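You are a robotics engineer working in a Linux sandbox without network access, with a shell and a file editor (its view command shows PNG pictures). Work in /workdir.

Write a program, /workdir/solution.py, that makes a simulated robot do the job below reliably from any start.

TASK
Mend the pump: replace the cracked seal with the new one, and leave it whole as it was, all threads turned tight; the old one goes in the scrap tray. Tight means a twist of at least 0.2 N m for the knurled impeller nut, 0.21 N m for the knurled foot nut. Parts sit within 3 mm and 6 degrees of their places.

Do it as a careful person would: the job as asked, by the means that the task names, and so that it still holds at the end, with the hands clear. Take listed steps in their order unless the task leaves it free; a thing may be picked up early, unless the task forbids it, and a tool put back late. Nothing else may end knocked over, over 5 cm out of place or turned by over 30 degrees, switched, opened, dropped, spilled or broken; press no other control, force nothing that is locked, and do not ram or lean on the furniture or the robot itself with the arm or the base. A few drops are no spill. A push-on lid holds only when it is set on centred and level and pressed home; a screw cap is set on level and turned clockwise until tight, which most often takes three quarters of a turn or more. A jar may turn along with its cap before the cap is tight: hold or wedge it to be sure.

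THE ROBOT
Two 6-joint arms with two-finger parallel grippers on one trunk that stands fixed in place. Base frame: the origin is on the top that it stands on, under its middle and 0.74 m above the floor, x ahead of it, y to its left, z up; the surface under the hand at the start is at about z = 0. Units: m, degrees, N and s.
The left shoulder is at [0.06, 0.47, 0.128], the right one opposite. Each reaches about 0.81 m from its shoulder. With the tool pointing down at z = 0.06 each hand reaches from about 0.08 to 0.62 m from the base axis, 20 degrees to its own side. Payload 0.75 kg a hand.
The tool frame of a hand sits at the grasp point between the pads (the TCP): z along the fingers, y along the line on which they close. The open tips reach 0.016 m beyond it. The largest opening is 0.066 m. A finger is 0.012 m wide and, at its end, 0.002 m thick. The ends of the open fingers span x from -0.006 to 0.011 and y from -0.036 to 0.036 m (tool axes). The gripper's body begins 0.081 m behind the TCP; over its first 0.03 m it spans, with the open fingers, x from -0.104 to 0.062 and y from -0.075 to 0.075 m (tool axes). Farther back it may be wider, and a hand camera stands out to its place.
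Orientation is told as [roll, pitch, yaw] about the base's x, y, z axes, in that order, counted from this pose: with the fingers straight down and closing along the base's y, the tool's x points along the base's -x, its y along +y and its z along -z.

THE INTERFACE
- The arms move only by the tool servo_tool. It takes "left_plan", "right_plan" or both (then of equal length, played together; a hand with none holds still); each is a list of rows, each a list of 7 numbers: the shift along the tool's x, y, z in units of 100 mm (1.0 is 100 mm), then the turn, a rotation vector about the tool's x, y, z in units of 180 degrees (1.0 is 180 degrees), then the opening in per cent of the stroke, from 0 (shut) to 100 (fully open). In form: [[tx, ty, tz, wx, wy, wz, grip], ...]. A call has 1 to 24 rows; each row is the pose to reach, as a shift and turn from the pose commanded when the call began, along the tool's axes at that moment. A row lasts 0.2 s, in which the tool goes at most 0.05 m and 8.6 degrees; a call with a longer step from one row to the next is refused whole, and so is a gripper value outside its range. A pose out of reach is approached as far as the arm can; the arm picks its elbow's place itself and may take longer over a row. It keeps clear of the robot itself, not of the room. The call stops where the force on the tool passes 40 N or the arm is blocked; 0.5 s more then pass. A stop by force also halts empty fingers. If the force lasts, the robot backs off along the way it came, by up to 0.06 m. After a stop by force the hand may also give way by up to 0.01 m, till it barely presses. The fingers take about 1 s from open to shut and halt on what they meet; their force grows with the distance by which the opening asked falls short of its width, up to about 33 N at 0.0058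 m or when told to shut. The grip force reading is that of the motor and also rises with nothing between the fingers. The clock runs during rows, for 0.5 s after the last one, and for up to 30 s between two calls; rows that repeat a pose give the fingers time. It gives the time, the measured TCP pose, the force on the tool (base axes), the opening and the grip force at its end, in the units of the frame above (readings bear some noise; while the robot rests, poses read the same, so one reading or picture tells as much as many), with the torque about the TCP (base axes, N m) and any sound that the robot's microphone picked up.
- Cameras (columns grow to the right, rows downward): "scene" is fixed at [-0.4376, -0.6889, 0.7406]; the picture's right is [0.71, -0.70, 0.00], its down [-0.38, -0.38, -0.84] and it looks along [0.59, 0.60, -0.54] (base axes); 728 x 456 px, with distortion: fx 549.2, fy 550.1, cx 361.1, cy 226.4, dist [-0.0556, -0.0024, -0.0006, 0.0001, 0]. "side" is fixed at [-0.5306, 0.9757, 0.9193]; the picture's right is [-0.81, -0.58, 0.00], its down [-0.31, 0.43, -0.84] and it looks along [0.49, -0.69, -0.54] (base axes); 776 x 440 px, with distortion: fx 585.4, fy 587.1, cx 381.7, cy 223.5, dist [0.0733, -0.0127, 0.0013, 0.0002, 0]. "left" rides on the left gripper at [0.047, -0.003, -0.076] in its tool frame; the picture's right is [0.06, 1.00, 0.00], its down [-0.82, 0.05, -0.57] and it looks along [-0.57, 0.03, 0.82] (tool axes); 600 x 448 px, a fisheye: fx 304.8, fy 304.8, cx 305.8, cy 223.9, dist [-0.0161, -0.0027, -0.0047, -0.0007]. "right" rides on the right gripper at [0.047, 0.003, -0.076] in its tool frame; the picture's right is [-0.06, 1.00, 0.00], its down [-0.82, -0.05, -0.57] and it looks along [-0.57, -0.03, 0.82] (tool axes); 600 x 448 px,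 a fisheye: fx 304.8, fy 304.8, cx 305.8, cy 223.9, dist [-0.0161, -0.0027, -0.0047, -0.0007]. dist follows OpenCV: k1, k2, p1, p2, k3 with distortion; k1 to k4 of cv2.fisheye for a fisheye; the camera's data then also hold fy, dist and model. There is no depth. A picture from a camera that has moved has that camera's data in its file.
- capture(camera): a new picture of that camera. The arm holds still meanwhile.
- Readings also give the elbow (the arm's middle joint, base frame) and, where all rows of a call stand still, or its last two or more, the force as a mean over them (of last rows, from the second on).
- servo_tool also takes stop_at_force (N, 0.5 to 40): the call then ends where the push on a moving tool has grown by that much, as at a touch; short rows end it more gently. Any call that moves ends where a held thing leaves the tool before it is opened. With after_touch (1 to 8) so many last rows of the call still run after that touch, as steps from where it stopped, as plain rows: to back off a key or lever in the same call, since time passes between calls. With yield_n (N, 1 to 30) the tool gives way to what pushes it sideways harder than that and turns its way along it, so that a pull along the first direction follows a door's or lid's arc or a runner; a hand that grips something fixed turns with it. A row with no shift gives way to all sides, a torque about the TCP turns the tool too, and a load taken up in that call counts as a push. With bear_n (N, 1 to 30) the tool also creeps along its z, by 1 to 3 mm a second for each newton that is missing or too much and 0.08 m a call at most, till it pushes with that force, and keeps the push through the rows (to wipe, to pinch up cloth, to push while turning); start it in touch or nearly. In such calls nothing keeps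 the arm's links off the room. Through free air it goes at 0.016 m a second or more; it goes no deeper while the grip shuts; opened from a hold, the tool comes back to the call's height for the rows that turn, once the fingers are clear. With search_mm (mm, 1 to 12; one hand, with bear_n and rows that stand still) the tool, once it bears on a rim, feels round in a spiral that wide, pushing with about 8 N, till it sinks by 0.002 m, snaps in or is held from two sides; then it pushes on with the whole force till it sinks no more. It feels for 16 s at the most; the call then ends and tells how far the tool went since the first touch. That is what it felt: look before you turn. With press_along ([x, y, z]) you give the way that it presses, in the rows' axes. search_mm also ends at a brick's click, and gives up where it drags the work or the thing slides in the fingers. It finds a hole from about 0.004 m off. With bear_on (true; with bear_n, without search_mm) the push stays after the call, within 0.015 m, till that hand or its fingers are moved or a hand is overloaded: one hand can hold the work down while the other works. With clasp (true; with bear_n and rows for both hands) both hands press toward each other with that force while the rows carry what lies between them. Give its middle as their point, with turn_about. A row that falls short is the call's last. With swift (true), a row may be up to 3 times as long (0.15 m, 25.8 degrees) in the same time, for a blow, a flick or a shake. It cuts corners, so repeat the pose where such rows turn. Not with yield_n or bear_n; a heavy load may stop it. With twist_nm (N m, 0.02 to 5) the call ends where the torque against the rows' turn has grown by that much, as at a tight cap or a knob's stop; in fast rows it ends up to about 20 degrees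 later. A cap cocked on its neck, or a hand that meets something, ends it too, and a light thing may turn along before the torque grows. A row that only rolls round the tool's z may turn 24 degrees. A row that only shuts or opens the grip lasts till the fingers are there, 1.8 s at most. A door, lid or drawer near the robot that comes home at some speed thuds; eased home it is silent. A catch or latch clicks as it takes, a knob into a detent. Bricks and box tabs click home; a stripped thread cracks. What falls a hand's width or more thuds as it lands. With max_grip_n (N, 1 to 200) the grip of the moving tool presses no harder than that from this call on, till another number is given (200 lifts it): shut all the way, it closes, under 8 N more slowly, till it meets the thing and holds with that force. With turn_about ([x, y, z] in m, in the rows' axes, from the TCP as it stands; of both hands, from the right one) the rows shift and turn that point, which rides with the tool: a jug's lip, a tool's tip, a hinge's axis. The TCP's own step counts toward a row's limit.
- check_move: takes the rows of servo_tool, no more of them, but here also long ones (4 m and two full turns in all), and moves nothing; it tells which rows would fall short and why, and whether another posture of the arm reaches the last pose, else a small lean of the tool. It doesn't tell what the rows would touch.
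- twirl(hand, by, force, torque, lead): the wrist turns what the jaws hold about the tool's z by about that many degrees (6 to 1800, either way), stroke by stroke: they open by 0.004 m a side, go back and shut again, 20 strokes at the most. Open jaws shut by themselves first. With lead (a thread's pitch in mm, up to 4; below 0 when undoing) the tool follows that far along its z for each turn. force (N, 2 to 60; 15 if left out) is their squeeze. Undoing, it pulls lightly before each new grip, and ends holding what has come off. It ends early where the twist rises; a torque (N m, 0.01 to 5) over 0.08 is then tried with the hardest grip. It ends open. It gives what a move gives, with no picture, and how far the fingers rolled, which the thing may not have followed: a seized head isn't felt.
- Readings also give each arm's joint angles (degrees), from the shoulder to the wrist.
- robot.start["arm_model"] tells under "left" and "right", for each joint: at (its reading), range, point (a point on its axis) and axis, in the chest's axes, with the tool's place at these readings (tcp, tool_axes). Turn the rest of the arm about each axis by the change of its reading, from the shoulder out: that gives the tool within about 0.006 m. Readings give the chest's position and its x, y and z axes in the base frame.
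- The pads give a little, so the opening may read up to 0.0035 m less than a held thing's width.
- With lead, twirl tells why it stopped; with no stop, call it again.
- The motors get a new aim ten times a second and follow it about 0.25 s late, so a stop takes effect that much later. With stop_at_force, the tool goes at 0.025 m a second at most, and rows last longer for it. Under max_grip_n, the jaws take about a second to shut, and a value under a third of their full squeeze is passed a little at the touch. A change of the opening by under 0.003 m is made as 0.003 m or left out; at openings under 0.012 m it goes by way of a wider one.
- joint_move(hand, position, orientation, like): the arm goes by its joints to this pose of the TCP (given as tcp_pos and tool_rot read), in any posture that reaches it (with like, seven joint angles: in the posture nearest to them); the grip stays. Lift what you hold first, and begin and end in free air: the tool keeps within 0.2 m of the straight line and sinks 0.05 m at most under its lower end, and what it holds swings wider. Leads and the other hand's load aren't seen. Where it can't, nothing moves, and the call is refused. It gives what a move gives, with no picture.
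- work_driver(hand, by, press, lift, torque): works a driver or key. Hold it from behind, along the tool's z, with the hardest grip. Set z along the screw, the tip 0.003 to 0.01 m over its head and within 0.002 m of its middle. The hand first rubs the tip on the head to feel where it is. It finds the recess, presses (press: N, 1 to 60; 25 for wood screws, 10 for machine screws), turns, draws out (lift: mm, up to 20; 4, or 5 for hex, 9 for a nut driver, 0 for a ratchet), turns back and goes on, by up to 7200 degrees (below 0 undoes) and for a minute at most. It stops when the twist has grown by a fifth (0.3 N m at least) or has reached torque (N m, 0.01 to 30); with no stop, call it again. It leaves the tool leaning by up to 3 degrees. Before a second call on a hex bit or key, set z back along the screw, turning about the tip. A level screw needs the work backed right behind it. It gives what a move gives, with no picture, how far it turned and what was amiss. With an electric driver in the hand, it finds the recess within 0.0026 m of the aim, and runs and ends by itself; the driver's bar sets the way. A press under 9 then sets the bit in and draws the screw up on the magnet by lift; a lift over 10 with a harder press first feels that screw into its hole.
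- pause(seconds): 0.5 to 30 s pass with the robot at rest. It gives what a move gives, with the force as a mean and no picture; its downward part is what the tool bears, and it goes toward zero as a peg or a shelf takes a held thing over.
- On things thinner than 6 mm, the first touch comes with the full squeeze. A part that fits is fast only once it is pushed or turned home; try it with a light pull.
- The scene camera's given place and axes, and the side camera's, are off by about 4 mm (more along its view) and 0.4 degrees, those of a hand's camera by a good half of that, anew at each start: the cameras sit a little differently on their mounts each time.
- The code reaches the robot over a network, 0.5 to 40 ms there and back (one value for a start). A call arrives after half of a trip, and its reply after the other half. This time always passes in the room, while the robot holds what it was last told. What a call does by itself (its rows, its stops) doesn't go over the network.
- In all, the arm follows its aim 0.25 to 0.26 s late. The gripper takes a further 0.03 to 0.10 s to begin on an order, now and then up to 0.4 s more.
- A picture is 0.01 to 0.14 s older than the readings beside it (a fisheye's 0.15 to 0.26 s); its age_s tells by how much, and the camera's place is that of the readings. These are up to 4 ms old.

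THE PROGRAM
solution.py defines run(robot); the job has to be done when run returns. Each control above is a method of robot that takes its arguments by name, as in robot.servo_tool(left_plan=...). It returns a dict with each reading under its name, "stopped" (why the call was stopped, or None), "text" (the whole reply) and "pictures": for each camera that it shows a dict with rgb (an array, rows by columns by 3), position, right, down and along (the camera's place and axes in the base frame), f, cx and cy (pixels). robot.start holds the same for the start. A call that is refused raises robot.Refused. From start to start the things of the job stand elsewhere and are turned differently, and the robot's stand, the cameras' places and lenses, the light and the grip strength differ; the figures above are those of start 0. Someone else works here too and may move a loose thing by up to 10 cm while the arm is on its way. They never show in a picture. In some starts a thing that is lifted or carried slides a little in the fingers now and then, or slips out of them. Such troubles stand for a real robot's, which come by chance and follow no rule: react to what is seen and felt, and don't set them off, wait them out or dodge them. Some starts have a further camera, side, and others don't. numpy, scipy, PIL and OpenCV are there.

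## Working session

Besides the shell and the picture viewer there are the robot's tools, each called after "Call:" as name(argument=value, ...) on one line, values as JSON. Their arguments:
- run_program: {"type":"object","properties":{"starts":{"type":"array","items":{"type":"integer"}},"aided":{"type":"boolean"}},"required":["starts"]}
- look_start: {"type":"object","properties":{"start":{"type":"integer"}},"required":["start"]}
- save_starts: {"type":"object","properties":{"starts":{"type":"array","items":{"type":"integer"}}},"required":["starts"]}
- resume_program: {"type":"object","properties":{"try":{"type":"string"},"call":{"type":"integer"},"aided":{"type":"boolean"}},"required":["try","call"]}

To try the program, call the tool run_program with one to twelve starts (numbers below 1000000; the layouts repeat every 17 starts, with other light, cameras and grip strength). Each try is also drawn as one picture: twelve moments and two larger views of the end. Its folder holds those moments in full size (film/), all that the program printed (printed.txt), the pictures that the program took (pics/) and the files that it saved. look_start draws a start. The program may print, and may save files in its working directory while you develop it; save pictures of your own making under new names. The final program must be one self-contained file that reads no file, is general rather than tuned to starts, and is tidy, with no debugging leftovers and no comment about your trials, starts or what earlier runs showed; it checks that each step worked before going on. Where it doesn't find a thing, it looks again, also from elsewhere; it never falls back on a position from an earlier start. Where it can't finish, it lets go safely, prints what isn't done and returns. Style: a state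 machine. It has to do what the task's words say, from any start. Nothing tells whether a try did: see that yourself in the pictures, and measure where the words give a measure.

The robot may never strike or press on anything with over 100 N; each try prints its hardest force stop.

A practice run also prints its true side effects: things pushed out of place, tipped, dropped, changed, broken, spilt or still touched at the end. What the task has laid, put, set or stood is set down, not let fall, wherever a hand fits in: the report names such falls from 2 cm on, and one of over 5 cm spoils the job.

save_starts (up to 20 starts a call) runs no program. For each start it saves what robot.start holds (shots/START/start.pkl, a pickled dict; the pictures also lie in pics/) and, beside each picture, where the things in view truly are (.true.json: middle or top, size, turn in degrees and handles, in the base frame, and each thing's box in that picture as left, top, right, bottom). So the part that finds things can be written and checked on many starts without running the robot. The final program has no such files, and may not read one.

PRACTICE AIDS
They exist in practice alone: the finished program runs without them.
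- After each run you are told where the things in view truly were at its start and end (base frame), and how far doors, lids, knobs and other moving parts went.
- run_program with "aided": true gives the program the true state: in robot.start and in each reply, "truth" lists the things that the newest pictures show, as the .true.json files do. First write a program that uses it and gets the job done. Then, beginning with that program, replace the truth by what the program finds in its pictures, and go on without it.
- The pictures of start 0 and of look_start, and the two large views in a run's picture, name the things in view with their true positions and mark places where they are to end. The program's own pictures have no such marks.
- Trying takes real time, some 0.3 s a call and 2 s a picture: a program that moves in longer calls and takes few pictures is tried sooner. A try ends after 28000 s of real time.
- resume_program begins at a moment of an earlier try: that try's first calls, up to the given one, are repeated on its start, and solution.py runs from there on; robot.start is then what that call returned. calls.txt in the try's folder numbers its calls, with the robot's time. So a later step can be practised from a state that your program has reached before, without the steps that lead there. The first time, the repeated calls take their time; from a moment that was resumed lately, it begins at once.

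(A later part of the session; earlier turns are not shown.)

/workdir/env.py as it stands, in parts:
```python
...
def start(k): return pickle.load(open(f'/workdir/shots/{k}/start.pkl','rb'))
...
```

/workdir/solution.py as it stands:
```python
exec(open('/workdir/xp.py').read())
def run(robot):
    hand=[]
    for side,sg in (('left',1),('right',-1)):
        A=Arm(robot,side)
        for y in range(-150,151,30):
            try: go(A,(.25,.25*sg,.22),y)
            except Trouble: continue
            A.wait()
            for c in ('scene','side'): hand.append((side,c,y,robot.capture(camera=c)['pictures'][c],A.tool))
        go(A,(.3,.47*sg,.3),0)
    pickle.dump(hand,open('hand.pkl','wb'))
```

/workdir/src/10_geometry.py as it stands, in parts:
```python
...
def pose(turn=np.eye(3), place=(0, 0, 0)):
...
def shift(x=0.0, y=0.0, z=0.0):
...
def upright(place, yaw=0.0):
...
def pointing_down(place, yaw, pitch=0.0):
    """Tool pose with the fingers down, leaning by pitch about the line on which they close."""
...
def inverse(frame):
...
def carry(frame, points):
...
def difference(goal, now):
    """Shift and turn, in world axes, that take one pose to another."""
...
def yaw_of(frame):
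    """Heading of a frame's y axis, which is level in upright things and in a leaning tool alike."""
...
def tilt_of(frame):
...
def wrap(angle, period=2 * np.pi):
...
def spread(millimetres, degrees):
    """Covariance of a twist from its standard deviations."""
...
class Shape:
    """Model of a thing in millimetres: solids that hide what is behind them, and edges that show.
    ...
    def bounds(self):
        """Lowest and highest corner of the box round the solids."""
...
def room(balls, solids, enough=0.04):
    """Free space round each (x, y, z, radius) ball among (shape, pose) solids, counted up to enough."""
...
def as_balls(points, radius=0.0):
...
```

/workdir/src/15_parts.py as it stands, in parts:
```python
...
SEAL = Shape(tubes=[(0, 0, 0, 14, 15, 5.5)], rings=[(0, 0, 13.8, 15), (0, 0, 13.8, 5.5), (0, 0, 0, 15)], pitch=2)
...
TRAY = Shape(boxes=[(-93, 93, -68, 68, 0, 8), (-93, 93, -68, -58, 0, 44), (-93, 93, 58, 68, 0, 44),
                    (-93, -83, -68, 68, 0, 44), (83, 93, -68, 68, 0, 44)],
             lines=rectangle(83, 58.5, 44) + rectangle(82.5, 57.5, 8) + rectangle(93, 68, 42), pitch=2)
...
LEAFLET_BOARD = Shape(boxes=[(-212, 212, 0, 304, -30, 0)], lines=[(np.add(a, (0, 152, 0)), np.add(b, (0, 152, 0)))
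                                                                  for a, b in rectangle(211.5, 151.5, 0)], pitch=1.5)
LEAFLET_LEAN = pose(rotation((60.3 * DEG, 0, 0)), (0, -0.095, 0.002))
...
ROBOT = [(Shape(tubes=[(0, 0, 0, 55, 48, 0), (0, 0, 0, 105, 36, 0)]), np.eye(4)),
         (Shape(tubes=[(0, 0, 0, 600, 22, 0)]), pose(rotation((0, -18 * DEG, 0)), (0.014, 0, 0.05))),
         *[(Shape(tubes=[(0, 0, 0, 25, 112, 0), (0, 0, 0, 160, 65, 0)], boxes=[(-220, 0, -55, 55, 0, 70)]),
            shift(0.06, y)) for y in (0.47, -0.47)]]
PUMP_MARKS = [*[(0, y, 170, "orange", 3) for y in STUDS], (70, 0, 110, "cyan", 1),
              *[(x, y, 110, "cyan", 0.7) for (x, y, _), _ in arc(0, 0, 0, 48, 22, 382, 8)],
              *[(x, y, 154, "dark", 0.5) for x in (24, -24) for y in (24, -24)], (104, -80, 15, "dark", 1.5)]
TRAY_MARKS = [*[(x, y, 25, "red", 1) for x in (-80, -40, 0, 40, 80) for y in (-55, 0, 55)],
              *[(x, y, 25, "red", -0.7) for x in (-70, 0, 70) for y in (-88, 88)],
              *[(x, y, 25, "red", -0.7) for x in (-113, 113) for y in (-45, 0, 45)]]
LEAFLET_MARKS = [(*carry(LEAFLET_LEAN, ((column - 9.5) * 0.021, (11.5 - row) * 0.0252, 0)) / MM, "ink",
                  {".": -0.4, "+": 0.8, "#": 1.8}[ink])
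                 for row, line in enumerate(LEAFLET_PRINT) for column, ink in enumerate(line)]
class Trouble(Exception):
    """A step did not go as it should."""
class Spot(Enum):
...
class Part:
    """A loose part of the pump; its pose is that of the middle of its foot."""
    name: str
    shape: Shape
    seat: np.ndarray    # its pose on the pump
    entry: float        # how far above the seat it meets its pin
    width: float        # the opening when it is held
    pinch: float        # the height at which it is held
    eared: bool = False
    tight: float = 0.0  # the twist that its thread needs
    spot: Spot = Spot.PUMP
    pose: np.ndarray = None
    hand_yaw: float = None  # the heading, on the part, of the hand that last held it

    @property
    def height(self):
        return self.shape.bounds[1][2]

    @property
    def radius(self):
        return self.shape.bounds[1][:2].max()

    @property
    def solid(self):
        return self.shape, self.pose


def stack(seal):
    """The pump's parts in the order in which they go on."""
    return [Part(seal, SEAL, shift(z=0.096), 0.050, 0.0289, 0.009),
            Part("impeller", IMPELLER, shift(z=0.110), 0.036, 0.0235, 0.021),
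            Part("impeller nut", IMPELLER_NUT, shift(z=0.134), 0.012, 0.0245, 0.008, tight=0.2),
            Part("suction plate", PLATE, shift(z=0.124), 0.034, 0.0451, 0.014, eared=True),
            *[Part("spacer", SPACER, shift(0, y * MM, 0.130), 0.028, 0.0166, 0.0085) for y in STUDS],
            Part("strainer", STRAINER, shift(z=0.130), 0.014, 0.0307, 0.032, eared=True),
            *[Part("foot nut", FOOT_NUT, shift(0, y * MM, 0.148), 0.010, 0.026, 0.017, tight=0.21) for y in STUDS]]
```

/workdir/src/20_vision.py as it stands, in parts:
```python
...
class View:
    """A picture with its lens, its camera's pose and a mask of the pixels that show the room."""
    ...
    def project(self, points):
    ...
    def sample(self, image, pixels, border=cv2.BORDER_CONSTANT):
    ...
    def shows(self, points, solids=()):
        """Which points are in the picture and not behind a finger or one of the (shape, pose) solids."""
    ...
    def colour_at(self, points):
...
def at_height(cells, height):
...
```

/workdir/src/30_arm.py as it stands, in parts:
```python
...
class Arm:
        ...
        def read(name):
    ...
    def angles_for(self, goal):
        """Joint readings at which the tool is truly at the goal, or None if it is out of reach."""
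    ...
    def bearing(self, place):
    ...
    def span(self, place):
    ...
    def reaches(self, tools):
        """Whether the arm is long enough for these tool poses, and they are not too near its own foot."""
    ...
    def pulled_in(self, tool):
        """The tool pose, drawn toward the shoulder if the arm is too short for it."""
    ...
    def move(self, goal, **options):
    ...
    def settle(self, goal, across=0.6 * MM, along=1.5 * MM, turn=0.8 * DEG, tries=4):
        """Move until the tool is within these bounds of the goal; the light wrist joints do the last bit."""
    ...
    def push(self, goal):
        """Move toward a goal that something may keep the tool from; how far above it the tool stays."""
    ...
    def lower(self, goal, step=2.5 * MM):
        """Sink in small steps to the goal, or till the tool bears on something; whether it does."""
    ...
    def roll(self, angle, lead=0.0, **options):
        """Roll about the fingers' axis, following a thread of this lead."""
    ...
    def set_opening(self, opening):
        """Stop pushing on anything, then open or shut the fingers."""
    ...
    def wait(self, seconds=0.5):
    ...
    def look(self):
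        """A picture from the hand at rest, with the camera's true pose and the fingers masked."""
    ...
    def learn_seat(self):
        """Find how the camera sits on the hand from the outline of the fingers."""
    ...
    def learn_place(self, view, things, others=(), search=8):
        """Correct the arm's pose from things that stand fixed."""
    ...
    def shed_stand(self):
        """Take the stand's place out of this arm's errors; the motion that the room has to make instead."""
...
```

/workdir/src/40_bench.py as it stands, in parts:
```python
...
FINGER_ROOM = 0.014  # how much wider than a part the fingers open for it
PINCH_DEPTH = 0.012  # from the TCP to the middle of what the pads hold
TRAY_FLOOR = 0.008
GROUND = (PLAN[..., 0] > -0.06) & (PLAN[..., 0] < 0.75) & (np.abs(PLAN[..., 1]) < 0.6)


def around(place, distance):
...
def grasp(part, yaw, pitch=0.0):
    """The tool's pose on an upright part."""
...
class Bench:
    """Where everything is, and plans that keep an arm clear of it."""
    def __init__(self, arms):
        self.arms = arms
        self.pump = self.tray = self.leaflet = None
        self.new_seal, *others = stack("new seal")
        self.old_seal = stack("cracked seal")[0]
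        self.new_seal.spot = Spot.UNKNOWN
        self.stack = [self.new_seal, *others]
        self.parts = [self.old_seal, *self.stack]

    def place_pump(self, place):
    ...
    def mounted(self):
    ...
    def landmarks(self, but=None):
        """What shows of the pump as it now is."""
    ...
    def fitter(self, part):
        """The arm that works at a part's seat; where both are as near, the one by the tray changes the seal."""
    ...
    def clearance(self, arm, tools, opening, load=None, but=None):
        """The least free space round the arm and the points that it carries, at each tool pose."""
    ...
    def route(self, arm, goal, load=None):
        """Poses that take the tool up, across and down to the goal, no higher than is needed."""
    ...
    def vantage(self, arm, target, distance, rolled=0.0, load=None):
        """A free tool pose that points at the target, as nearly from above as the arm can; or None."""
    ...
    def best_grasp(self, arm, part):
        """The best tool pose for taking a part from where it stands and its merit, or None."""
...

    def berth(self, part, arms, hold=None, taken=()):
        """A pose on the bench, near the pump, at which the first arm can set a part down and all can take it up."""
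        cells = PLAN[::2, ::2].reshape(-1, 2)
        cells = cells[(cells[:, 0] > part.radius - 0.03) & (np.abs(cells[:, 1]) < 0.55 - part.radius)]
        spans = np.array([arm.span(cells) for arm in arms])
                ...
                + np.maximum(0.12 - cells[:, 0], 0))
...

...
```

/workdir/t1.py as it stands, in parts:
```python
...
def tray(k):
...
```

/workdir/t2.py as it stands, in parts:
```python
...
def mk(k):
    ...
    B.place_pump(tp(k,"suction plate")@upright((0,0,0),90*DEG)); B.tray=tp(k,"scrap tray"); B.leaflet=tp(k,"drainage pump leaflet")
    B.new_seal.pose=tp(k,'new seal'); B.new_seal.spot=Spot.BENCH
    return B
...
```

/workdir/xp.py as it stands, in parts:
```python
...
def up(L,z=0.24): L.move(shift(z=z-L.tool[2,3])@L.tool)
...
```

View /workdir/v/a.png

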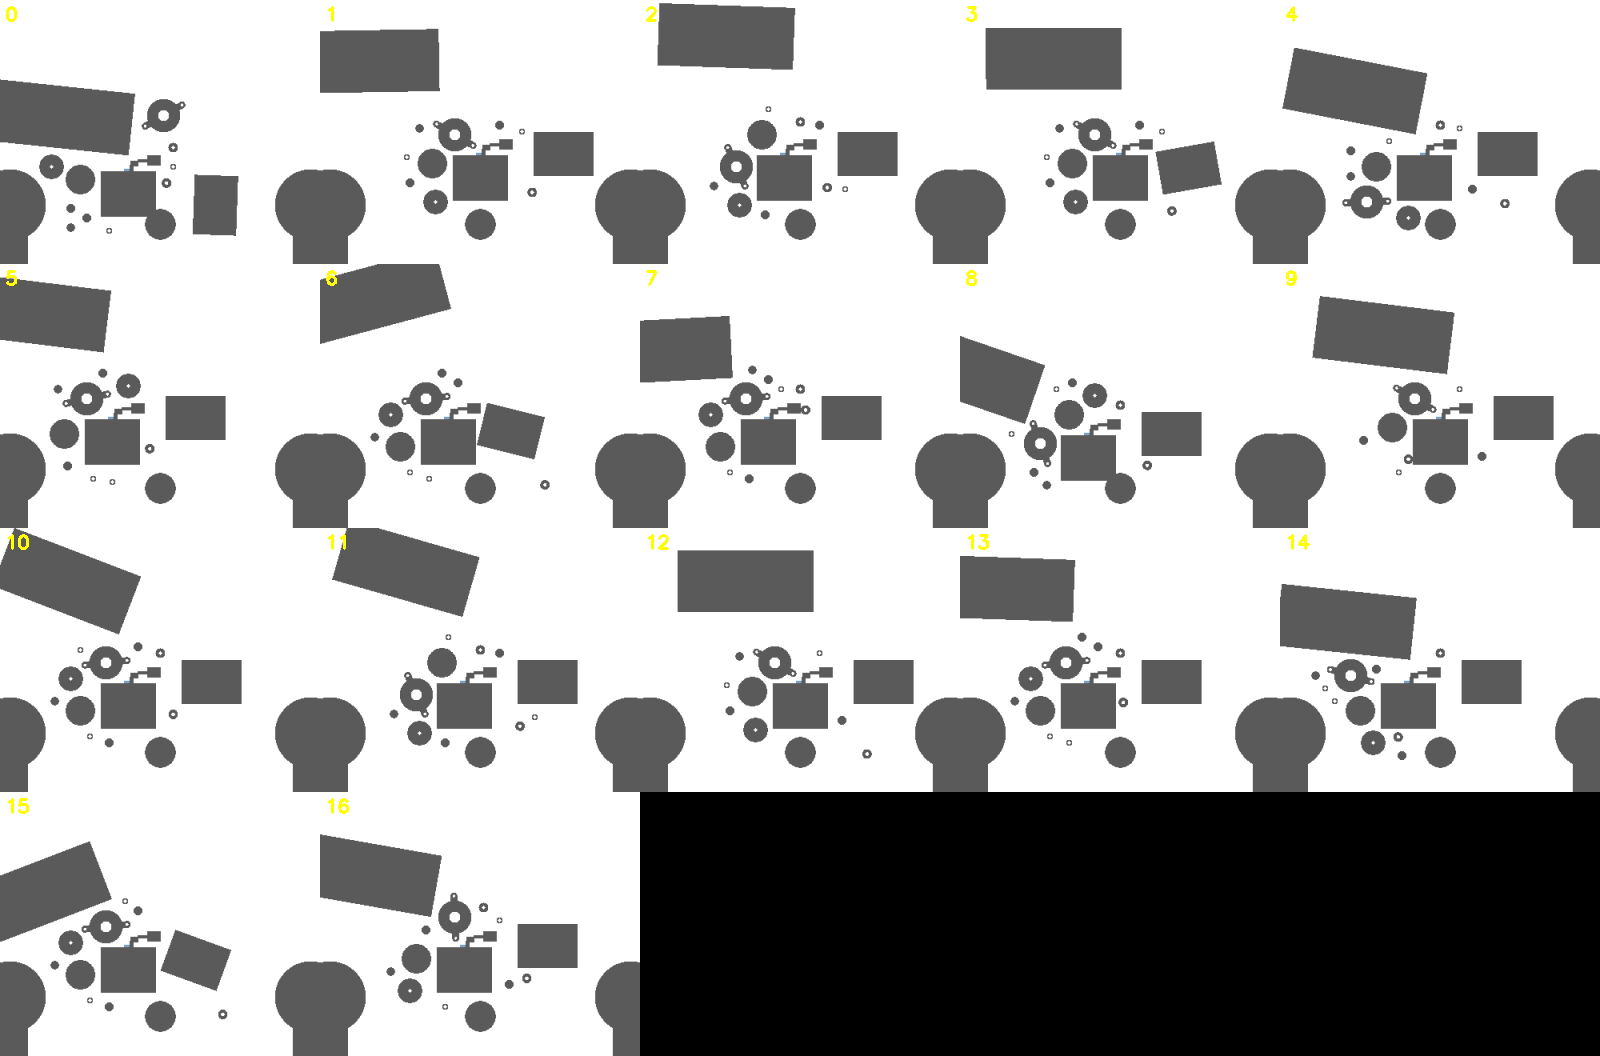

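```bash
cd /workdir && python3 - <<'EOF'
p='/workdir/src/40_bench.py'; s=open(p).read()
a=s.index('    def berth(self'); 
s=s[:a]+'''    def _placings(self, arm, part, hold, cell, least):
        """The poses, at one place, in which this arm can set a part down with that much free space round it."""
        turns = np.array([0, 30, -30, 60, -60, 90, -90, 120, -120, 150, -150]) * DEG
        places = np.array([upright(cell, arm.bearing(cell) + turn - yaw_of(inverse(hold))) for turn in turns])
        tools = places @ inverse(hold)
        free = self.clearance(arm, shift(z=0.015) @ tools, part.width + FINGER_ROOM, but=part)
        return (place for place in places[arm.reaches(shift(z=0.06) @ tools) & (free > least)]
                if arm.angles_for(place @ inverse(hold)) is not None)

    def berth(self, part, arms, hold=None, taken=()):
        """A pose on the bench, near the pump, at which the first arm can set a part down and all can take it up."""
        cells = at_height(PLAN[::2, ::2].reshape(-1, 2), 0.0)
        spans = np.array([arm.span(cells) for arm in arms])
        cost = (np.linalg.norm(cells - self.pump[:3, 3], axis=1) + 3 * np.maximum(spans.max(0) - 0.48, 0)
                + 2 * np.maximum(0.12 - cells[:, 0], 0))
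        solids = [*self.solids(part), *taken]
        gaps = room(as_balls(cells + (0, 0, 0.003), part.shape.bounds[1][0]), solids, 0.05)
        usable = ((cells[:, 0] > part.radius - 0.03) & (np.abs(cells[:, 1]) < 0.55 - part.radius)
                  & (spans.min(0) > 0.17) & (spans.max(0) < 0.56))
        for_fingers, level = 0.012 * (part.radius < 0.03), inverse(grasp(part, 90 * DEG))
        choices = sorted((cost[index] - 7 * least, least, index) for least in (0.03, 0.014)
                         for index in np.flatnonzero(usable & (gaps > least + for_fingers)))
        for _, least, index in choices:
            if all(next(self._placings(arm, part, level, cells[index], least), None) is not None for arm in arms[1:]):
                for place in self._placings(arms[0], part, level if hold is None else hold, cells[index], least):
                    if room(as_balls(carry(place, part.shape.cloud)), solids).min() > least:
                        return place
        raise Trouble(f"there is no room on the bench for the {part.name}")

    def berth_leaving_room(self, part, arms, hold):
        """A berth that leaves room for the larger parts still to come off, and for the seals' change."""
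        taken = [(ELBOW_ROOM, place) for place in (self.new_seal.pose, self.handover) if part.shape is not SEAL]
        for other in sorted(self.mounted(), key=lambda other: -other.radius):
            if other.radius > max(part.radius, 0.03) and self.old_seal.spot is Spot.PUMP:
                taken.append((other.shape, self.berth(other, [self.fitter(other)], taken=taken)))
        return self.berth(part, arms, hold, taken)

    def tray_berth(self, arm, hold):
        """A pose on the tray's floor at which this arm can set the held seal down, or None."""
        for x, y in sorted(product((0, 0.02, -0.02, 0.04, -0.04), (0, 0.015, -0.015)), key=np.linalg.norm):
            for place in self._placings(arm, self.old_seal, hold, carry(self.tray, (x, y, TRAY_FLOOR)), 0.016):
                return place
        return None

    def seating(self, arm, part, hold):
        """The pose on the pump to which this arm can bring the held part, turned as it was if it can; or None."""
        seat = self.pump @ part.seat
        ahead = arm.bearing(seat[:3, 3]) - yaw_of(seat @ inverse(hold))
        if part.tight:
            turns = [ahead + STROKE_TURN / 2] * int(tilt_of(hold) < 6 * DEG)
        elif part.eared:
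            turns = [0, np.pi]
        else:
            turns = [0] * int(abs(wrap(ahead)) < 120 * DEG) + [ahead + turn * DEG for turn in (0, 45, -45, 90, -90, 135, -135)]
        for turn in turns:
            place = seat @ upright((0, 0, 0), turn)
            tools = np.array([shift(z=height) @ place @ inverse(hold) for height in (0, part.entry + 0.016)])
            if (arm.reaches(tools).all() and all(arm.angles_for(tool) is not None for tool in tools)
                    and self.clearance(arm, shift(z=0.008) @ tools, part.width + FINGER_ROOM, but=part).min() > 0):
                return place
        return None

    # -- finding things

    def sight(self, view, part, near, doubt):
        """The pose of a part that stands within about doubt of the pose near, or None."""
        scale = view.focal[0] / np.linalg.norm(near[:3, 3] - view.pose[:3, 3])
        turns = np.arange(-4, 5) * min(doubt / 0.12, 20 * DEG) if part.eared else [0]
        fit = view.fit([(part.shape, near)], near, spread([doubt / MM / 2] * 2 + [3], [0.5, 0.5, 20 * part.eared]),
                       self.solids(part), [np.r_[np.zeros(5), turn] for turn in turns], int(doubt * scale) + 2)
        place = fit.motion @ near
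        if fit.support < part.plain or fit.count < 0.4 * len(part.shape.points) or abs(fit.twist[2]) > 0.009:
            return None
        if part is self.new_seal and not white_on_top(view, place):
            return None
        return upright(place[:3, 3], yaw_of(place))

    def bare_cells(self, view, part):
        """The cells of the plan that a view shows well, with nothing known on them."""
        bare = GROUND & around(view.pose[:3, 3], 0.33)
        bare[bare] = view.shows(at_height(PLAN[bare], 0.004), self.solids(part))
        return cv2.erode(np.uint8(bare), np.ones((3, 3), np.uint8)) > 0

    def find(self, view, part):
        """The pose of a part anywhere on the bench in this view, or None."""
        busy = cv2.GaussianBlur(np.linalg.norm(view.grain, axis=2), (0, 0), 2.5)
        busy = view.sample(busy, view.project(at_height(PLAN, 0.004))) * self.bare_cells(view, part)
        busy = cv2.GaussianBlur(busy, (0, 0), 0.6 * min(part.radius, 0.05) / CELL)
        for _ in range(12):
            cell = PLAN[np.unravel_index(busy.argmax(), busy.shape)]
            if busy.max() < 0.04:
                break
            busy[around(cell, 0.012 + part.radius)] = 0
            place = self.sight(view, part, upright((*cell, 0)), 0.008 + part.radius)
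            if place is not None and room(as_balls(carry(place, [(0, 0, 0.004)])), self.solids(part))[0] > 0.003:
                return place
        return None


def white_on_top(view, seal):
    angles = np.arange(16) * np.pi / 8
    top, beside = (view.colour_at(carry(seal, np.c_[radius * np.cos(angles), radius * np.sin(angles), [height] * 16]))
                   for radius, height in ((0.0105, 0.0138), (0.03, 0.0)))
    return top.min() > 0.75 * top.max() and top.sum() > 1.08 * beside.sum()
'''
s=s.replace('''TRAY_FLOOR = 0.008
''','''TRAY_FLOOR = 0.008
STROKE_TURN = 320 * DEG
ELBOW_ROOM = Shape(tubes=[(0, 0, 0, 14, 28, 0)])
''').replace("self.pump = self.tray = self.leaflet = None","self.pump = self.tray = self.leaflet = self.handover = None")
open(p,'w').write(s)
p='/workdir/src/15_parts.py'; s=open(p).read()
s=s.replace('''    spot: Spot = Spot.PUMP
''','''    plain: float = 0.6  # the share of its edges that shows when it is there
    spot: Spot = Spot.PUMP
    home: bool = True   # seated, and tight if it has a thread
''').replace("0.008, tight=0.2)","0.008, tight=0.2, plain=0.35)")
open(p,'w').write(s)
EOF
cat > src/50_job.py <<'EOF'


# ---------------------------------------------------------------- the job

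LEAD_OF_THREAD = 1.25 * MM
THREAD_START = 7.5 * MM


class State(Enum):
    SURVEY = auto()
    CHOOSE = auto()
    SEARCH = auto()
    UNSCREW = auto()
    LIFT_OFF = auto()
    FETCH = auto()
    DELIVER = auto()
    PARK = auto()
    SCRAP = auto()
    FIT = auto()
    SCREW_DOWN = auto()
    TIGHTEN = auto()
    CHECK = auto()
    RECOVER = auto()
    GIVE_UP = auto()
    WITHDRAW = auto()
    DONE = auto()


class Job:
    """The state machine. Each state is the method of its name, and gives the next state."""

    def __init__(self, robot):
        self.robot = robot
        self.arms = [Arm(robot, side) for side in ("left", "right")]
        self.rests = {arm: arm.tool for arm in self.arms}
        self.bench = Bench(self.arms)
        self.arm, self.part, self.hold = self.arms[0], None, None
        self.state, self.troubles = State.SURVEY, []

    def step(self):
        try:
            self.state = getattr(self, self.state.name.lower())()
        except (Trouble, self.robot.Refused) as trouble:
            print(f"{self.state.name.lower()}: {trouble}")
            self.troubles.append((self.state, self.part))
            if self.state in (State.GIVE_UP, State.WITHDRAW):
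                self.state = State.WITHDRAW if self.state is State.GIVE_UP else State.DONE
            elif self.troubles.count(self.troubles[-1]) > 5 or len(self.troubles) > 30:
                self.state = State.GIVE_UP
            else:
                self.state = State.RECOVER

    # -- small steps

    @property
    def holding(self):
        return self.part is not None and self.part.spot is Spot.HAND

    def use(self, arm):
        if arm is not self.arm:
            self.travel(self.rests[self.arm])
            self.arm = arm

    def travel(self, goal):
        load = carry(self.hold, self.part.shape.cloud) if self.holding else None
        for waypoint in self.bench.route(self.arm, goal, load):
            self.arm.move(waypoint)
            if self.holding:
                self.feel_grip()

    def rise(self, height):
        self.arm.push(self.arm.pulled_in(shift(z=height) @ self.arm.tool))

    def look_at(self, target, distance, rolls=(0, 60, -60, 120, -120)):
        """A picture of the target from the first of these wrist rolls that is free, or None."""
        load = carry(self.hold, self.part.shape.cloud) if self.holding else None
        for rolled in rolls:
            tool = self.bench.vantage(self.arm, target, distance, rolled * DEG, load)
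            if tool is not None:
                self.travel(tool)
                return self.arm.look()
        return None

    def take_bearings(self, view, but=None):
        """Correct the arm's pose from the pump in this view."""
        hiding = [(self.part.shape, self.arm.tool @ self.hold)] if self.holding else [but.solid] if but else []
        if not any(self.arm.learn_place(view, self.bench.landmarks(but), [*hiding, *ROBOT], search) for search in (8, 20)):
            raise Trouble("the pump does not look as it should")

    def feel_grip(self):
        if abs(self.arm.opening - self.part.width) > 3.5 * MM:
            raise Trouble(f"the fingers do not hold the {self.part.name}")

    def see_grip(self, view):
        """Find how the part lies in the fingers, where it may have slid."""
        tool = self.arm.tool
        held, pinch = [(self.part.shape, tool @ self.hold)], tool @ shift(z=PINCH_DEPTH)
        turn = 1.5 * self.part.eared
        fit = view.fit(held, pinch, spread([1.2, 0.7, 1.2], [0.7, 1.5, turn]), search=8)
        slides = [np.array([0, 0, depth * MM, 0, tilt * DEG, 0]) for depth in (0, 4, 8) for tilt in (0, 8, -8, 16, -16)]
        slid = view.fit(held, pinch, spread([4, 0.8, 5], [1, 10, 2 * turn]), guesses=slides, search=22)
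        if slid.support > fit.support + 0.12:
            fit = slid
        if fit.support > self.part.plain - 0.15:
            self.hold = inverse(tool) @ fit.motion @ tool @ self.hold

    def take(self, tool, **bounds):
        """Shut the fingers on the part with the tool at this pose."""
        self.arm.settle(tool, **bounds)
        self.hold = inverse(self.arm.tool) @ self.part.pose
        self.hold[1, 3] = 0
        self.arm.set_opening(0)
        self.feel_grip()

    def let_go(self):
        self.arm.set_opening(self.part.width + FINGER_ROOM)

    def reach_over(self, rolled):
        """Bring the open hand over a part on the pump; the tool's pose for taking it."""
        part = self.part
        self.use(self.bench.fitter(part))
        self.let_go()
        yaw = wrap(self.arm.bearing(part.pose[:3, 3]) - rolled - yaw_of(part.pose))
        part.hand_yaw = np.sign(yaw) * 90 * DEG if part.eared else yaw
        tool = part.pose @ grasp(part, part.hand_yaw)
        self.travel(shift(z=max(0.025, 0.172 - tool[2, 3])) @ tool)
        self.take_bearings(self.arm.look())
        return tool

    def grip_nut(self, rolled, off_centre=0.0):
        """Take a fresh grip on the nut, with the wrist rolled back to this angle."""
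        arm, place = self.arm, self.part.pose[:3, 3]
        if arm.grip == 0:
            self.let_go()
        if abs(rolled - arm.rolled) > 5 * DEG:
            arm.roll(rolled - arm.rolled)
        self.take(upright(place) @ grasp(self.part, yaw_of(arm.tool)) @ shift(x=-off_centre), across=1.2 * MM,
                  along=1.8 * MM, turn=2 * DEG, tries=3)

    def turn_nut(self, angle, **options):
        """Turn the held nut along its thread; how far it went."""
        before = self.arm.rolled
        self.arm.roll(angle, LEAD_OF_THREAD, **options)
        turned = self.arm.rolled - before
        self.part.pose = shift(z=-LEAD_OF_THREAD * turned / (2 * np.pi)) @ self.part.pose
        self.part.pose[2, 3] = max(self.part.pose[2, 3], self.part.seat[2, 3])
        self.feel_grip()
        return turned

    def nut_is_free(self):
        """Pull lightly: a nut that is off its thread comes along."""
        return self.arm.push(shift(z=0.006) @ self.arm.tool) > -0.003

    def twist(self):
        self.arm.wait()
        return -self.arm.torque[2]

    def set_down(self, place, spot):
        """Stand the held part on something, by touch, and see that it stays there."""
        arm, part = self.arm, self.part
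        self.travel(shift(z=0.025) @ place @ inverse(self.hold))
        self.see_grip(arm.look())
        tool = place @ inverse(self.hold)
        arm.settle(shift(z=0.008) @ tool, across=2 * MM, along=2.5 * MM, tries=2)
        if not arm.lower(shift(z=-0.016) @ tool) or arm.tool[2, 3] > tool[2, 3] + 0.009:
            raise Trouble(f"the {part.name} does not come to rest where it should")
        self.let_go()
        part.pose, part.spot = upright((arm.tool @ self.hold)[:3, 3], yaw_of(arm.tool @ self.hold)), spot
        self.rise(0.045)
        seen = self.bench.sight(arm.look(), part, part.pose, 0.006)
        if seen is None:
            part.spot = Spot.UNKNOWN
        else:
            part.pose, part.hand_yaw = seen, wrap(yaw_of(arm.tool) - yaw_of(seen))

    def calibrate(self):
        """Learn the arm's true pose from views of the pump; those views."""
        arm, views = self.arm, []
        for rolled, distance in ((0, 0.14), (-80, 0.11), (-150, 0.09), (80, 0.11), (150, 0.09), (0, 0.08)):
            view = self.look_at(carry(self.bench.pump, (0, 0, 0.15)), distance, [rolled])
            if view and arm.learn_place(view, self.bench.landmarks(), ROBOT, search=(45, 25, 15)[min(len(views), 2)]):
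                views.append(view)
        if len(views) < 3:
            raise Trouble(f"the {arm.side} hand does not get a good view of the pump")
        return views

    def refind(self, place, marks, things, target):
        """The pose of the tray or the leaflet, from a close look where it was last seen."""
        view = self.look_at(carry(place, target), 0.16)
        if view is None:
            return place
        found, score = match([view], marks, around(place[:3, 3], 0.14))
        if score < 0.25:
            return None
        fit = view.fit([(shape, found @ at) for shape, at in things], found, spread([8, 8, 2], [0.3, 0.3, 4]),
                       self.bench.landmarks(), [np.r_[np.zeros(5), turn * DEG] for turn in (-4, -2, 0, 2, 4)], 14)
        found = fit.motion @ found if fit.support > 0.4 else found
        return upright((*found[:2, 3], 0), yaw_of(found))

    def refind_tray(self):
        found = self.refind(self.bench.tray, TRAY_MARKS, [(TRAY, np.eye(4))], (0, 0, 0.03))
        if found is None:
            self.bench.tray = match(self.room_views(), TRAY_MARKS, GROUND)[0]
            raise Trouble("the scrap tray is not where it was")
        self.bench.tray = found

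    def room_views(self):
        return [View(self.robot.capture(camera=name)["pictures"][name])
                for name in self.robot.start["pictures"] if name not in ("left", "right")]

    # -- the states

    def survey(self):
        """Find the pump, the tray and the leaflet, and calibrate both arms on the pump."""
        bench, views, overviews = self.bench, self.room_views(), {}
        for arm in self.arms:
            self.arm = arm
            place = np.array([0.22, 0.4 * arm.shoulder[1], self.rests[arm][2, 3]])
            arm.move(pointing_down(place, arm.bearing(place)))
            for opening in (STROKE / 2, STROKE):
                arm.set_opening(opening)
                arm.learn_seat()
            overviews[arm] = arm.look()
            arm.move(self.rests[arm])
            views.append(arm.look())
        views += overviews.values()
        pump, score = match(views, PUMP_MARKS, GROUND)
        if score < 0.5:
            raise Trouble("the pump is not in sight")
        near, far = sorted(self.arms, key=lambda arm: arm.span(pump[:3, 3]))
        bench.place_pump(match([overviews[near]], PUMP_MARKS, around(pump[:3, 3], 0.06))[0])
        bench.tray = match(views, TRAY_MARKS, GROUND)[0]
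        bench.leaflet = match(views, LEAFLET_MARKS, GROUND)[0]
        self.arm, close_views = near, []
        for arm in (near, far):
            self.use(arm)
            close_views += self.calibrate()
            if arm is near:
                motion = arm.shed_stand()
                bench.place_pump(motion @ bench.pump)
                for view in close_views:
                    view.pose, view.hand = motion @ view.pose, motion @ view.hand
            if arm is min(self.arms, key=lambda arm: arm.span(bench.leaflet[:3, 3])):
                bench.leaflet = self.refind(bench.leaflet, LEAFLET_MARKS, [(LEAFLET_BOARD, LEAFLET_LEAN)], (0, -0.1, 0.1))
            if arm is min(self.arms, key=lambda arm: arm.span(bench.tray[:3, 3])):
                self.refind_tray()
        seal = bench.new_seal
        seal.pose = next((place for view in close_views if (place := bench.find(view, seal)) is not None), None)
        seal.pose, seal.spot = (bench.pump, Spot.UNKNOWN) if seal.pose is None else (seal.pose, Spot.BENCH)
        return State.CHOOSE

    def choose(self):
        """Pick the part to deal with next: any that is lost, then down the stack to the old seal and up again."""
        bench = self.bench
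        self.part = next((part for part in bench.parts if part.spot is Spot.UNKNOWN), None)
        if self.part:
            return State.SEARCH
        if bench.handover is None:
            bench.handover = bench.berth(bench.old_seal, self.arms)
        if bench.old_seal.spot is Spot.PUMP:
            self.part = bench.mounted()[-1]
            return State.UNSCREW if self.part.tight else State.LIFT_OFF
        if bench.old_seal.spot is not Spot.TRAY:
            self.part = bench.old_seal
            return State.FETCH
        self.part = next((part for part in bench.stack if part.spot is not Spot.PUMP or not part.home), None)
        if self.part is None:
            return State.WITHDRAW
        if self.part.spot is Spot.BENCH:
            return State.FETCH
        return State.SCREW_DOWN if self.part.tight else State.LIFT_OFF

    def search(self):
        """Look for a part over the bench, outward from where it last was."""
        bench, part = self.bench, self.part
        chance = np.exp(-np.linalg.norm(PLAN - part.pose[:2, 3], axis=-1) / 0.1) * GROUND
        chance *= room(as_balls(at_height(PLAN, 0.003).reshape(-1, 3)), bench.solids(part)).reshape(GROUND.shape) > 0.008
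        for attempt in range(16):
            target = np.r_[PLAN[np.unravel_index(cv2.GaussianBlur(chance, (0, 0), 5).argmax(), chance.shape)], 0]
            self.use(min(self.arms, key=lambda arm: arm.span(target) - 0.12 * (arm is self.arm)))
            self.arm.set_opening(STROKE)
            view = self.look_at(target, 0.15, np.roll([0, 90, -90, 150, -45, 45], -attempt))
            chance[around(target, 0.04)] *= 0.5
            if view is None:
                continue
            place = bench.find(view, part)
            if place is not None:
                part.pose, part.spot = place, Spot.BENCH
                return State.CHOOSE
            chance[bench.bare_cells(view, part) & around(target, 0.2)] *= 0.15
        raise Trouble(f"the {part.name} is nowhere to be seen")

    def unscrew(self):
        """Turn a nut off its thread, stroke by stroke."""
        part = self.part
        self.reach_over(STROKE_TURN / 2)
        part.home = False
        for _ in range(16):
            self.grip_nut(STROKE_TURN / 2)
            broken = 0.0
            if part.pose[2, 3] < part.seat[2, 3] + 0.5 * MM:
                broken = self.turn_nut(-35 * DEG)
                if self.twist() < -0.2:
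                    continue
            self.turn_nut(-STROKE_TURN - broken)
            if part.pose[2, 3] > part.seat[2, 3] + THREAD_START - 1.2 * MM and self.nut_is_free():
                part.spot = Spot.HAND
                self.rise(0.012)
                self.feel_grip()
                return State.DELIVER
            part.pose[2, 3] = min(part.pose[2, 3], part.seat[2, 3] + THREAD_START)
        raise Trouble(f"the {part.name} does not come off")

    def lift_off(self):
        """Draw a part straight up off its pin."""
        part = self.part
        self.take(self.reach_over(0.0))
        part.spot, part.home = Spot.HAND, False
        self.arm.push(shift(z=part.entry + 0.01) @ self.bench.pump @ part.seat @ inverse(self.hold))
        self.feel_grip()
        return State.DELIVER

    def fetch(self):
        """Take a part up from the bench, with the arm that will need it if that one has a good grasp."""
        bench, part = self.bench, self.part
        needy = bench.fitter(part) if part is not bench.old_seal else min(self.arms, key=lambda arm: arm.span(bench.tray[:3, 3]))
        grasps = {arm: found for arm in self.arms if (found := bench.best_grasp(arm, part))}
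        if not grasps:
            raise Trouble(f"no hand gets at the {part.name}")
        self.use(max(grasps, key=lambda arm: grasps[arm][1] + 0.012 * (arm is needy)))
        tool, planned_for = grasps[self.arm][0], part.pose
        self.let_go()
        for height, doubt in ((0.05, 0.022), (0.022, 0.005)):
            self.travel(shift(z=height) @ tool)
            seen = bench.sight(self.arm.look(), part, part.pose, doubt)
            if seen is None:
                part.spot = Spot.UNKNOWN
                raise Trouble(f"the {part.name} is not where it was")
            tool, part.pose = seen @ inverse(part.pose) @ tool, seen
            if np.linalg.norm(seen[:2, 3] - planned_for[:2, 3]) > 0.01:
                return State.FETCH
        self.take(tool)
        part.spot = Spot.HAND
        self.rise(0.025)
        self.feel_grip()
        return State.DELIVER

    def deliver(self):
        """Decide where the held part goes; one that this hand cannot bring there is put down for a fresh grasp."""
        bench, part = self.bench, self.part
        if part is bench.old_seal:
            return State.PARK if bench.tray_berth(self.arm, self.hold) is None else State.SCRAP
        if bench.old_seal.spot is Spot.PUMP or bench.seating(self.arm, part, self.hold) is None:
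            return State.PARK
        return State.FIT

    def park(self):
        bench, part = self.bench, self.part
        needy = bench.fitter(part) if part is not bench.old_seal else min(self.arms, key=lambda arm: arm.span(bench.tray[:3, 3]))
        self.set_down(bench.berth_leaving_room(part, [self.arm] + [needy] * (needy is not self.arm), self.hold), Spot.BENCH)
        return State.CHOOSE

    def scrap(self):
        self.refind_tray()
        place = self.bench.tray_berth(self.arm, self.hold)
        if place is None:
            return State.PARK
        self.set_down(place, Spot.TRAY)
        return State.CHOOSE

    def fit(self):
        """Line the held part up over its pin by sight, and lower it by touch."""
        arm, part = self.arm, self.part
        seat = self.bench.seating(arm, part, self.hold)

        def above(height):
            return shift(z=height) @ seat @ inverse(self.hold)

        self.travel(above(part.entry + 0.016))
        for gap in (0.008, 0.003):
            view = arm.look()
            self.see_grip(view)
            self.take_bearings(view)
            arm.settle(above(part.entry + gap), across=0.3 * MM if gap < 0.005 else MM, along=1.8 * MM)
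        if part.tight:
            arm.lower(above(0.0), step=2 * MM)
        else:
            if arm.lower(above(part.entry - 0.008)) or arm.push(above(0.005)) > 0.006:
                raise Trouble(f"the {part.name} misses its pin")
            arm.lower(above(-0.01))
        place = arm.tool @ self.hold
        if place[2, 3] - seat[2, 3] > (THREAD_START if part.tight else 0) + 0.0035:
            raise Trouble(f"the {part.name} does not go down")
        part.pose, part.spot = seat, Spot.PUMP
        if part.tight:
            part.pose = shift(z=THREAD_START) @ seat
            return State.SCREW_DOWN
        return State.CHECK

    def screw_down(self):
        """Start a nut on its thread under a light push, and run it down till it bears."""
        arm, part = self.arm, self.part
        if arm.grip > 0:
            self.reach_over(-STROKE_TURN / 2)
            self.grip_nut(-STROKE_TURN / 2)
            arm.lower(shift(z=-0.007) @ arm.tool)
        turned = self.turn_nut(STROKE_TURN, twist_nm=0.15)
        if not arm.stopped and self.nut_is_free():
            part.spot = Spot.HAND
            raise Trouble(f"the {part.name} does not catch its thread")
        while not arm.stopped:
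            if turned > 9 * 2 * np.pi:
                raise Trouble(f"the {part.name} does not come to bear")
            self.grip_nut(-STROKE_TURN / 2)
            turned += self.turn_nut(STROKE_TURN, twist_nm=0.15)
        return State.TIGHTEN

    def tighten(self):
        """Turn the nut on in small steps till the twist is well over what it needs."""
        arm, part = self.arm, self.part
        self.let_go()
        arm.roll(-40 * DEG - arm.rolled)
        arm.roll(8 * DEG, 0)
        friction, peak = self.twist(), 0.0
        for _ in range(4):
            self.grip_nut(-32 * DEG, off_centre=2 * MM)
            for _ in range(10):
                self.turn_nut(3 * DEG)
                peak = max(peak, -arm.torque[2] - friction)
                if peak > 1.55 * part.tight:
                    break
            if peak > 1.3 * part.tight:
                print(f"{part.name}: tightened to {peak:.2f} N m")
                return State.CHECK
        raise Trouble(f"the {part.name} takes only {peak:.2f} N m")

    def check(self):
        """Let go, and see that the part sits in its place."""
        part = self.part
        self.let_go()
        self.rise(max(0.03, 0.18 - self.arm.tool[2, 3]))
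        view = self.arm.look()
        self.take_bearings(view, but=part)
        fit = view.fit([part.solid], part.pose, spread([1, 1, 3], [2, 2, 2 * part.eared]), self.bench.landmarks(part),
                       [np.array([0, 0, height * MM, 0, 0, 0]) for height in (0, 4, 8)], 5)
        part.pose = fit.motion @ part.pose
        seat = self.bench.pump @ part.seat
        if fit.support < part.plain - 0.1 or np.linalg.norm(part.pose[:3, 3] - seat[:3, 3]) > 0.003:
            raise Trouble(f"the {part.name} does not sit in its place")
        part.pose, part.home = upright((*part.pose[:2, 3], seat[2, 3]), yaw_of(part.pose)), True
        return State.CHOOSE

    def recover(self):
        """Get the hand free, with the part if it still has it."""
        arm, part = self.arm, self.part
        arm.wait()
        if self.bench.new_seal.pose is None:
            arm.move(arm.pulled_in(shift(z=self.rests[arm][2, 3] - arm.tool[2, 3]) @ arm.tool))
            arm.move(self.rests[arm])
            return State.SURVEY
        if self.holding and abs(arm.opening - part.width) < 3.5 * MM:
            place, seat = arm.tool @ self.hold, self.bench.pump @ part.seat
            on_pin = np.linalg.norm(place[:2, 3] - seat[:2, 3]) < 0.02
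            self.rise(max((seat[2, 3] + part.entry + 0.012 - place[2, 3]) * on_pin, 0.012))
            return State.DELIVER
        if self.holding:
            part.pose, part.spot = upright((*arm.tool[:2, 3], 0)), Spot.UNKNOWN
        if part is not None and arm.grip == 0:
            self.let_go()
        self.rise(0.03)
        return State.CHOOSE

    def give_up(self):
        if self.holding:
            self.recover()
        if self.holding:
            self.park()
        return State.WITHDRAW

    def withdraw(self):
        if self.arm.grip == 0 and not self.holding:
            self.let_go()
        if self.bench.pump is not None:
            self.travel(self.rests[self.arm])
        return State.DONE

    def undone(self):
        bench = self.bench
        return ["the cracked seal is not in the scrap tray"] * (bench.old_seal.spot is not Spot.TRAY) + [
            f"the {part.name} is not {'tight' if part.tight else 'seated'} in its place"
            for part in bench.stack if part.spot is not Spot.PUMP or not part.home]


def run(robot):
    job = Job(robot)
    while job.state is not State.DONE:
        job.step()
    print("Not done: " + "; ".join(job.undone()) if job.undone() else "The pump is mended.")
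EOF
cat > harness.py <<'EOF'
# development harness: exec'd after the sources
import pickle,sys,time,traceback,builtins,os
np.set_printoptions(suppress=True,linewidth=200)
def md(x): return ' '.join(f'{v:.1f}' for v in np.r_[x[:3]/MM,x[3:6]/DEG])
class Proxy:
    def __init__(s,r,n=0): s.r,s.n,s.t,s.start,s.Refused,s.last=r,n,0,r.start,r.Refused,None
    def __getattr__(s,k):
        f=getattr(s.r,k)
        def g(**a):
            x=f(**a); s.n+=1; s.t=x.get('t',s.t); s.last=x
            for l in x['text'].split('\n'):
                if any(w in l.lower() for w in('sound','heard','stopped','short','thud','click','crack')) and 'truth' not in l: log('   !!',k,l[:200])
            return x
        return g
R=None; J=None; LOG=None; NV=[0]; QUIET=[0]
def log(*a): builtins.print(f'{R.n:4d} {R.t:6.0f}',*a,file=LOG,flush=True)
def print(*a): log('PRINT',*a); builtins.print(*a)
def wrap_method(cls,name,after):
    f=getattr(cls,name)
    def g(s,*a,**k):
        r=f(s,*a,**k); after(s,r,*a,**k); return r
    setattr(cls,name,g)
def _look(s,v):
    v.id=NV[0]=R.n; os.makedirs('views',exist_ok=True)
    pickle.dump(dict(rgb=cv2.imencode('.png',v.rgb)[1],f=v.focal[0],fy=v.focal[1],cx=v.centre[0],cy=v.centre[1],dist=v.dist,model='fisheye',position=v.pose[:3,3].copy(),right=v.pose[:3,0].copy(),down=v.pose[:3,1].copy(),along=v.pose[:3,2].copy(),clear=cv2.imencode('.png',v.clear)[1],hand=v.hand,opening=v.opening,job=dump(J),truth=R.last.get('truth')),open(f'views/{v.id:04d}.pkl','wb'))
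    log('  look',s.side,np.round(s.tool[:3,3]/MM),f'rolled {s.rolled/DEG:.0f} tilt {tilt_of(s.tool)/DEG:.0f}')
def dump(job):
    rs=[job.robot]; job.robot=None
    for a in job.arms: a.robot=None
    import io
    class P(pickle.Pickler):
        def persistent_id(s,o):
            if isinstance(o,Shape): return next(k for k,v in globals().items() if v is o)
            if isinstance(o,Enum): return f'{type(o).__name__}.{o.name}'
            if isinstance(o,type) and o in(Job,Arm,Bench,Part): return o.__name__
    b=io.BytesIO()
    st=dict(job={k:v for k,v in job.__dict__.items() if k not in('arms','rests','bench','arm','part','troubles')},arms=[a.__dict__ for a in job.arms],rests=[job.rests[a] for a in job.arms],arm=job.arms.index(job.arm),
        part=None if job.part is None else job.bench.parts.index(job.part),parts=[{k:getattr(p,k) for k in ('spot','home','pose','hand_yaw')} for p in job.bench.parts],bench={k:v for k,v in job.bench.__dict__.items() if k not in('arms','parts','stack','old_seal','new_seal')})
    P(b).dump(st); job.robot=rs[0]
    for a in job.arms: a.robot=rs[0]
    return b.getvalue()
def undump(b,robot):
    import io
    class U(pickle.Unpickler):
        def persistent_load(s,k): return eval(k)
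    st=U(io.BytesIO(b)).load(); job=Job(robot if robot is not None and 'arm_model' in robot.start and len(robot.start['pictures'])>2 else type('r',(),dict(start=pickle.load(open('/workdir/shots/0/start.pkl','rb')))))
    job.robot=robot; job.__dict__.update(st['job'],robot=robot)
    for a,d,r in zip(job.arms,st['arms'],st['rests']): a.__dict__.update(d,robot=robot); job.rests[a]=r
    job.arm=job.arms[st['arm']]; job.bench.__dict__.update(st['bench'])
    for p,d in zip(job.bench.parts,st['parts']): p.__dict__.update(d)
    job.part=None if st['part'] is None else job.bench.parts[st['part']]
    return job
def install():
    wrap_method(Arm,'look',_look)
    def _fit(s,f,things,*a,**k):
        if not QUIET[0]: log('    fit',[n for n,v in globals().items() if v is things[0][0]][:1],f'sup {f.support:.2f} n {f.count}',md(f.twist))
    wrap_method(View,'fit',_fit)
    ff=Bench.find
    def find(s,view,part,*a,**k):
        QUIET[0]=1; r=ff(s,view,part,*a,**k); QUIET[0]=0; log('    find',part.name,getattr(view,'id',0),None if r is None else np.round(r[:3,3]/MM)); return r
    Bench.find=find
    wrap_method(Arm,'settle',lambda s,r,goal,**k: log('    settle',md(difference(s.tool,goal))))
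    wrap_method(Arm,'push',lambda s,r,goal: log('    push',md(difference(s.tool,goal)),f'z {s.tool[2,3]/MM:.1f} F',s.force))
    wrap_method(Arm,'roll',lambda s,r,ang,*a,**k: log(f'    roll {ang/DEG:.0f} -> {s.rolled/DEG:.0f} T {-s.torque[2]:.2f} w {s.opening/MM:.1f}',np.round(s.tool[:3,3]/MM,1),s.force) if s.grip==0 else None)
    wrap_method(Arm,'set_opening',lambda s,r,o: log(f'    shut w {s.opening/MM:.1f} z {s.tool[2,3]/MM:.1f} grip',R.last[s.side+'_grasp_force'],s.force) if o==0 else None)
    wrap_method(Job,'twist',lambda s,r: log(f'    twist {r:.2f}'))
    wrap_method(Job,'see_grip',lambda s,r,v: log('    hold',np.round(s.hold[:3,3]/MM,1),f'tilt {tilt_of(s.hold)/DEG:.1f}'))
    global match
    m=match
    def match(views,marks,allowed):
        p,sc=m(views,marks,allowed); log('    match',marks[0][3],len(views),np.round(p[:2,3]/MM),round(yaw_of(p)/DEG),f'{sc:.2f}'); return p,sc
def run(robot,resume=globals().get('RESUME'),until=globals().get('UNTIL')):
    global R,J,LOG
    LOG=open('log.txt','w'); R=Proxy(robot,resume[1] if resume else 0); install(); os.makedirs('states',exist_ok=True)
    if resume:
        import glob
        R.start=dict(robot.start,pictures=dict.fromkeys(pickle.load(open(f'/workdir/runs/{resume[0]}/cams.pkl','rb'))))
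        b=open(f'/workdir/runs/{resume[0]}/states/{resume[1]:04d}.pkl','rb').read(); J=undump(b,None); J.robot=R
        for a in J.arms: a.robot=R
    else: J=Job(R)
    pickle.dump(list(R.start['pictures']),open('cams.pkl','wb')); t0=time.time()
    while J.state is not State.DONE:
        if not os.path.exists(f'states/{R.n:04d}.pkl'): open(f'states/{R.n:04d}.pkl','wb').write(dump(J))
        if J.state not in(State.CHOOSE,State.DELIVER): log('==',J.state.name,J.part and J.part.name,f'[{time.time()-t0:.0f}s]')
        if until and until(J): break
        was=J.state
        try: J.step()
        except Exception: log('CRASH',traceback.format_exc()); builtins.print('CRASH'); return
        if was is State.SURVEY:
            B=J.bench
            for n,p in(('pump',B.pump),('tray',B.tray),('leaflet',B.leaflet),('seal',B.new_seal.pose)): log('  FOUND',n,None if p is None else (np.round(p[:3,3]/MM,1),round(yaw_of(p)/DEG,1)))
            for a in J.arms: log('  ERR',a.side,np.round(a.errors[:6]/DEG,1),md(a.errors[6:12]),np.round(a.errors[12:15]/MM,1),round(a.errors[15]/DEG,1))
    print('UNDONE',len(J.undone()),'troubles',len(J.troubles),f't {R.t:.0f} real {time.time()-t0:.0f}')
EOF
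cat > mk.sh <<'EOF'
#!/bin/bash
# usage: mk.sh [python lines...]  -> development build with the harness;  mk.sh final -> clean build
cd /workdir
if [ "$1" = final ]; then cat src/*.py > solution.py; else ( cat src/*.py; for l in "$@"; do echo "$l"; done; cat harness.py ) > solution.py; fi
python3 -c "import ast;ast.parse(open('solution.py').read())" && wc -l solution.py
EOF
chmod +x mk.sh; sed -i "s/B.new_seal.spot=Spot.BENCH$/B.new_seal.spot=Spot.BENCH; B.handover=B.berth(B.old_seal,arms)/" t2.py; timeout 500 python3 t2.py; ./mk.sh 'UNTIL=lambda J: J.state is State.UNSCREW'
```

```text
0 TROUBLE foot nut there is no room on the bench for the strainer 1.4
1 r0.21 l0.21 l0.23 r0.21 l0.21 l0.21 l0.21 l0.21 direct r0.21 | l tilt 22 yaw -85 free 11 | r tilt 0 yaw 25 free 16 2.9
2 r0.21 l0.21 l0.23 r0.21 l0.21 l0.21 l0.19 l0.21 l0.19 | l tilt 0 yaw -78 free 13 | r tilt 0 yaw -78 free 13 2.9
3 r0.21 l0.21 l0.23 r0.21 l0.21 l0.21 l0.21 l0.21 direct r0.21 | l tilt 22 yaw -84 free 5 | r tilt 0 yaw 156 free 16 2.8
4 r0.21 l0.21 l0.23 r0.21 l0.21 l0.21 l0.21 l0.21 l0.19 | l tilt 32 yaw -86 free 32 | r tilt 0 yaw 84 free 38 2.6
5 l0.23 l0.21 l0.23 l0.21 l0.21 l0.21 l0.21 l0.21 direct l0.21 | l tilt 22 yaw -72 free 14 | r tilt 22 yaw -62 free 14 3.0
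6 l0.23 l0.21 l0.23 l0.21 l0.21 l0.21 l0.19 l0.21 direct l0.21 | l tilt 32 yaw -104 free 17 | r tilt 0 yaw 96 free 37 2.9
7 l0.23 l0.21 l0.23 l0.21 l0.21 l0.21 l0.21 l0.21 l0.19 | l tilt 0 yaw -101 free 7 | r tilt 0 yaw 79 free 9 3.0
8 l0.23 l0.21 l0.21 l0.21 l0.21 l0.21 l0.21 l0.21 l0.19 | l tilt 0 yaw -12 free 9 | r tilt 0 yaw 168 free 9 3.5
9 r0.21 l0.21 l0.23 r0.21 l0.21 l0.21 l0.21 l0.21 direct r0.21 | l tilt 22 yaw -88 free 10 | r - 3.0
10 l0.23 l0.21 l0.23 l0.21 l0.21 l0.21 l0.21 l0.21 l0.19 | l tilt 0 yaw -77 free 13 | r tilt 0 yaw -77 free 13 3.1
11 r0.21 l0.21 l0.23 r0.21 l0.21 l0.21 l0.19 l0.21 l0.19 | l tilt 12 yaw -90 free 23 | r tilt 0 yaw 90 free 23 3.0
12 r0.21 l0.21 l0.23 r0.21 l0.21 l0.21 l0.21 l0.21 direct r0.21 | l tilt 32 yaw -112 free 13 | r tilt 0 yaw 108 free 40 3.1
13 l0.21 l0.21 l0.23 l0.21 l0.21 l0.21 l0.21 l0.21 l0.19 | l tilt 22 yaw -69 free 8 | r tilt 22 yaw -69 free 8 3.3
14 l0.23 l0.21 l0.23 l0.21 l0.21 l0.21 l0.21 l0.21 l0.19 | l tilt 12 yaw -158 free 12 | r - 3.4
15 l0.23 l0.21 l0.23 l0.21 l0.21 l0.21 l0.19 l0.21 direct l0.21 | l tilt 32 yaw -111 free 10 | r tilt 0 yaw 99 free 28 2.9
16 r0.21 l0.21 l0.23 r0.21 l0.21 l0.21 l0.19 l0.21 l0.19 | l tilt 22 yaw 149 free 11 | r tilt 0 yaw -1 free 12 3.0
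1673 solution.py
```

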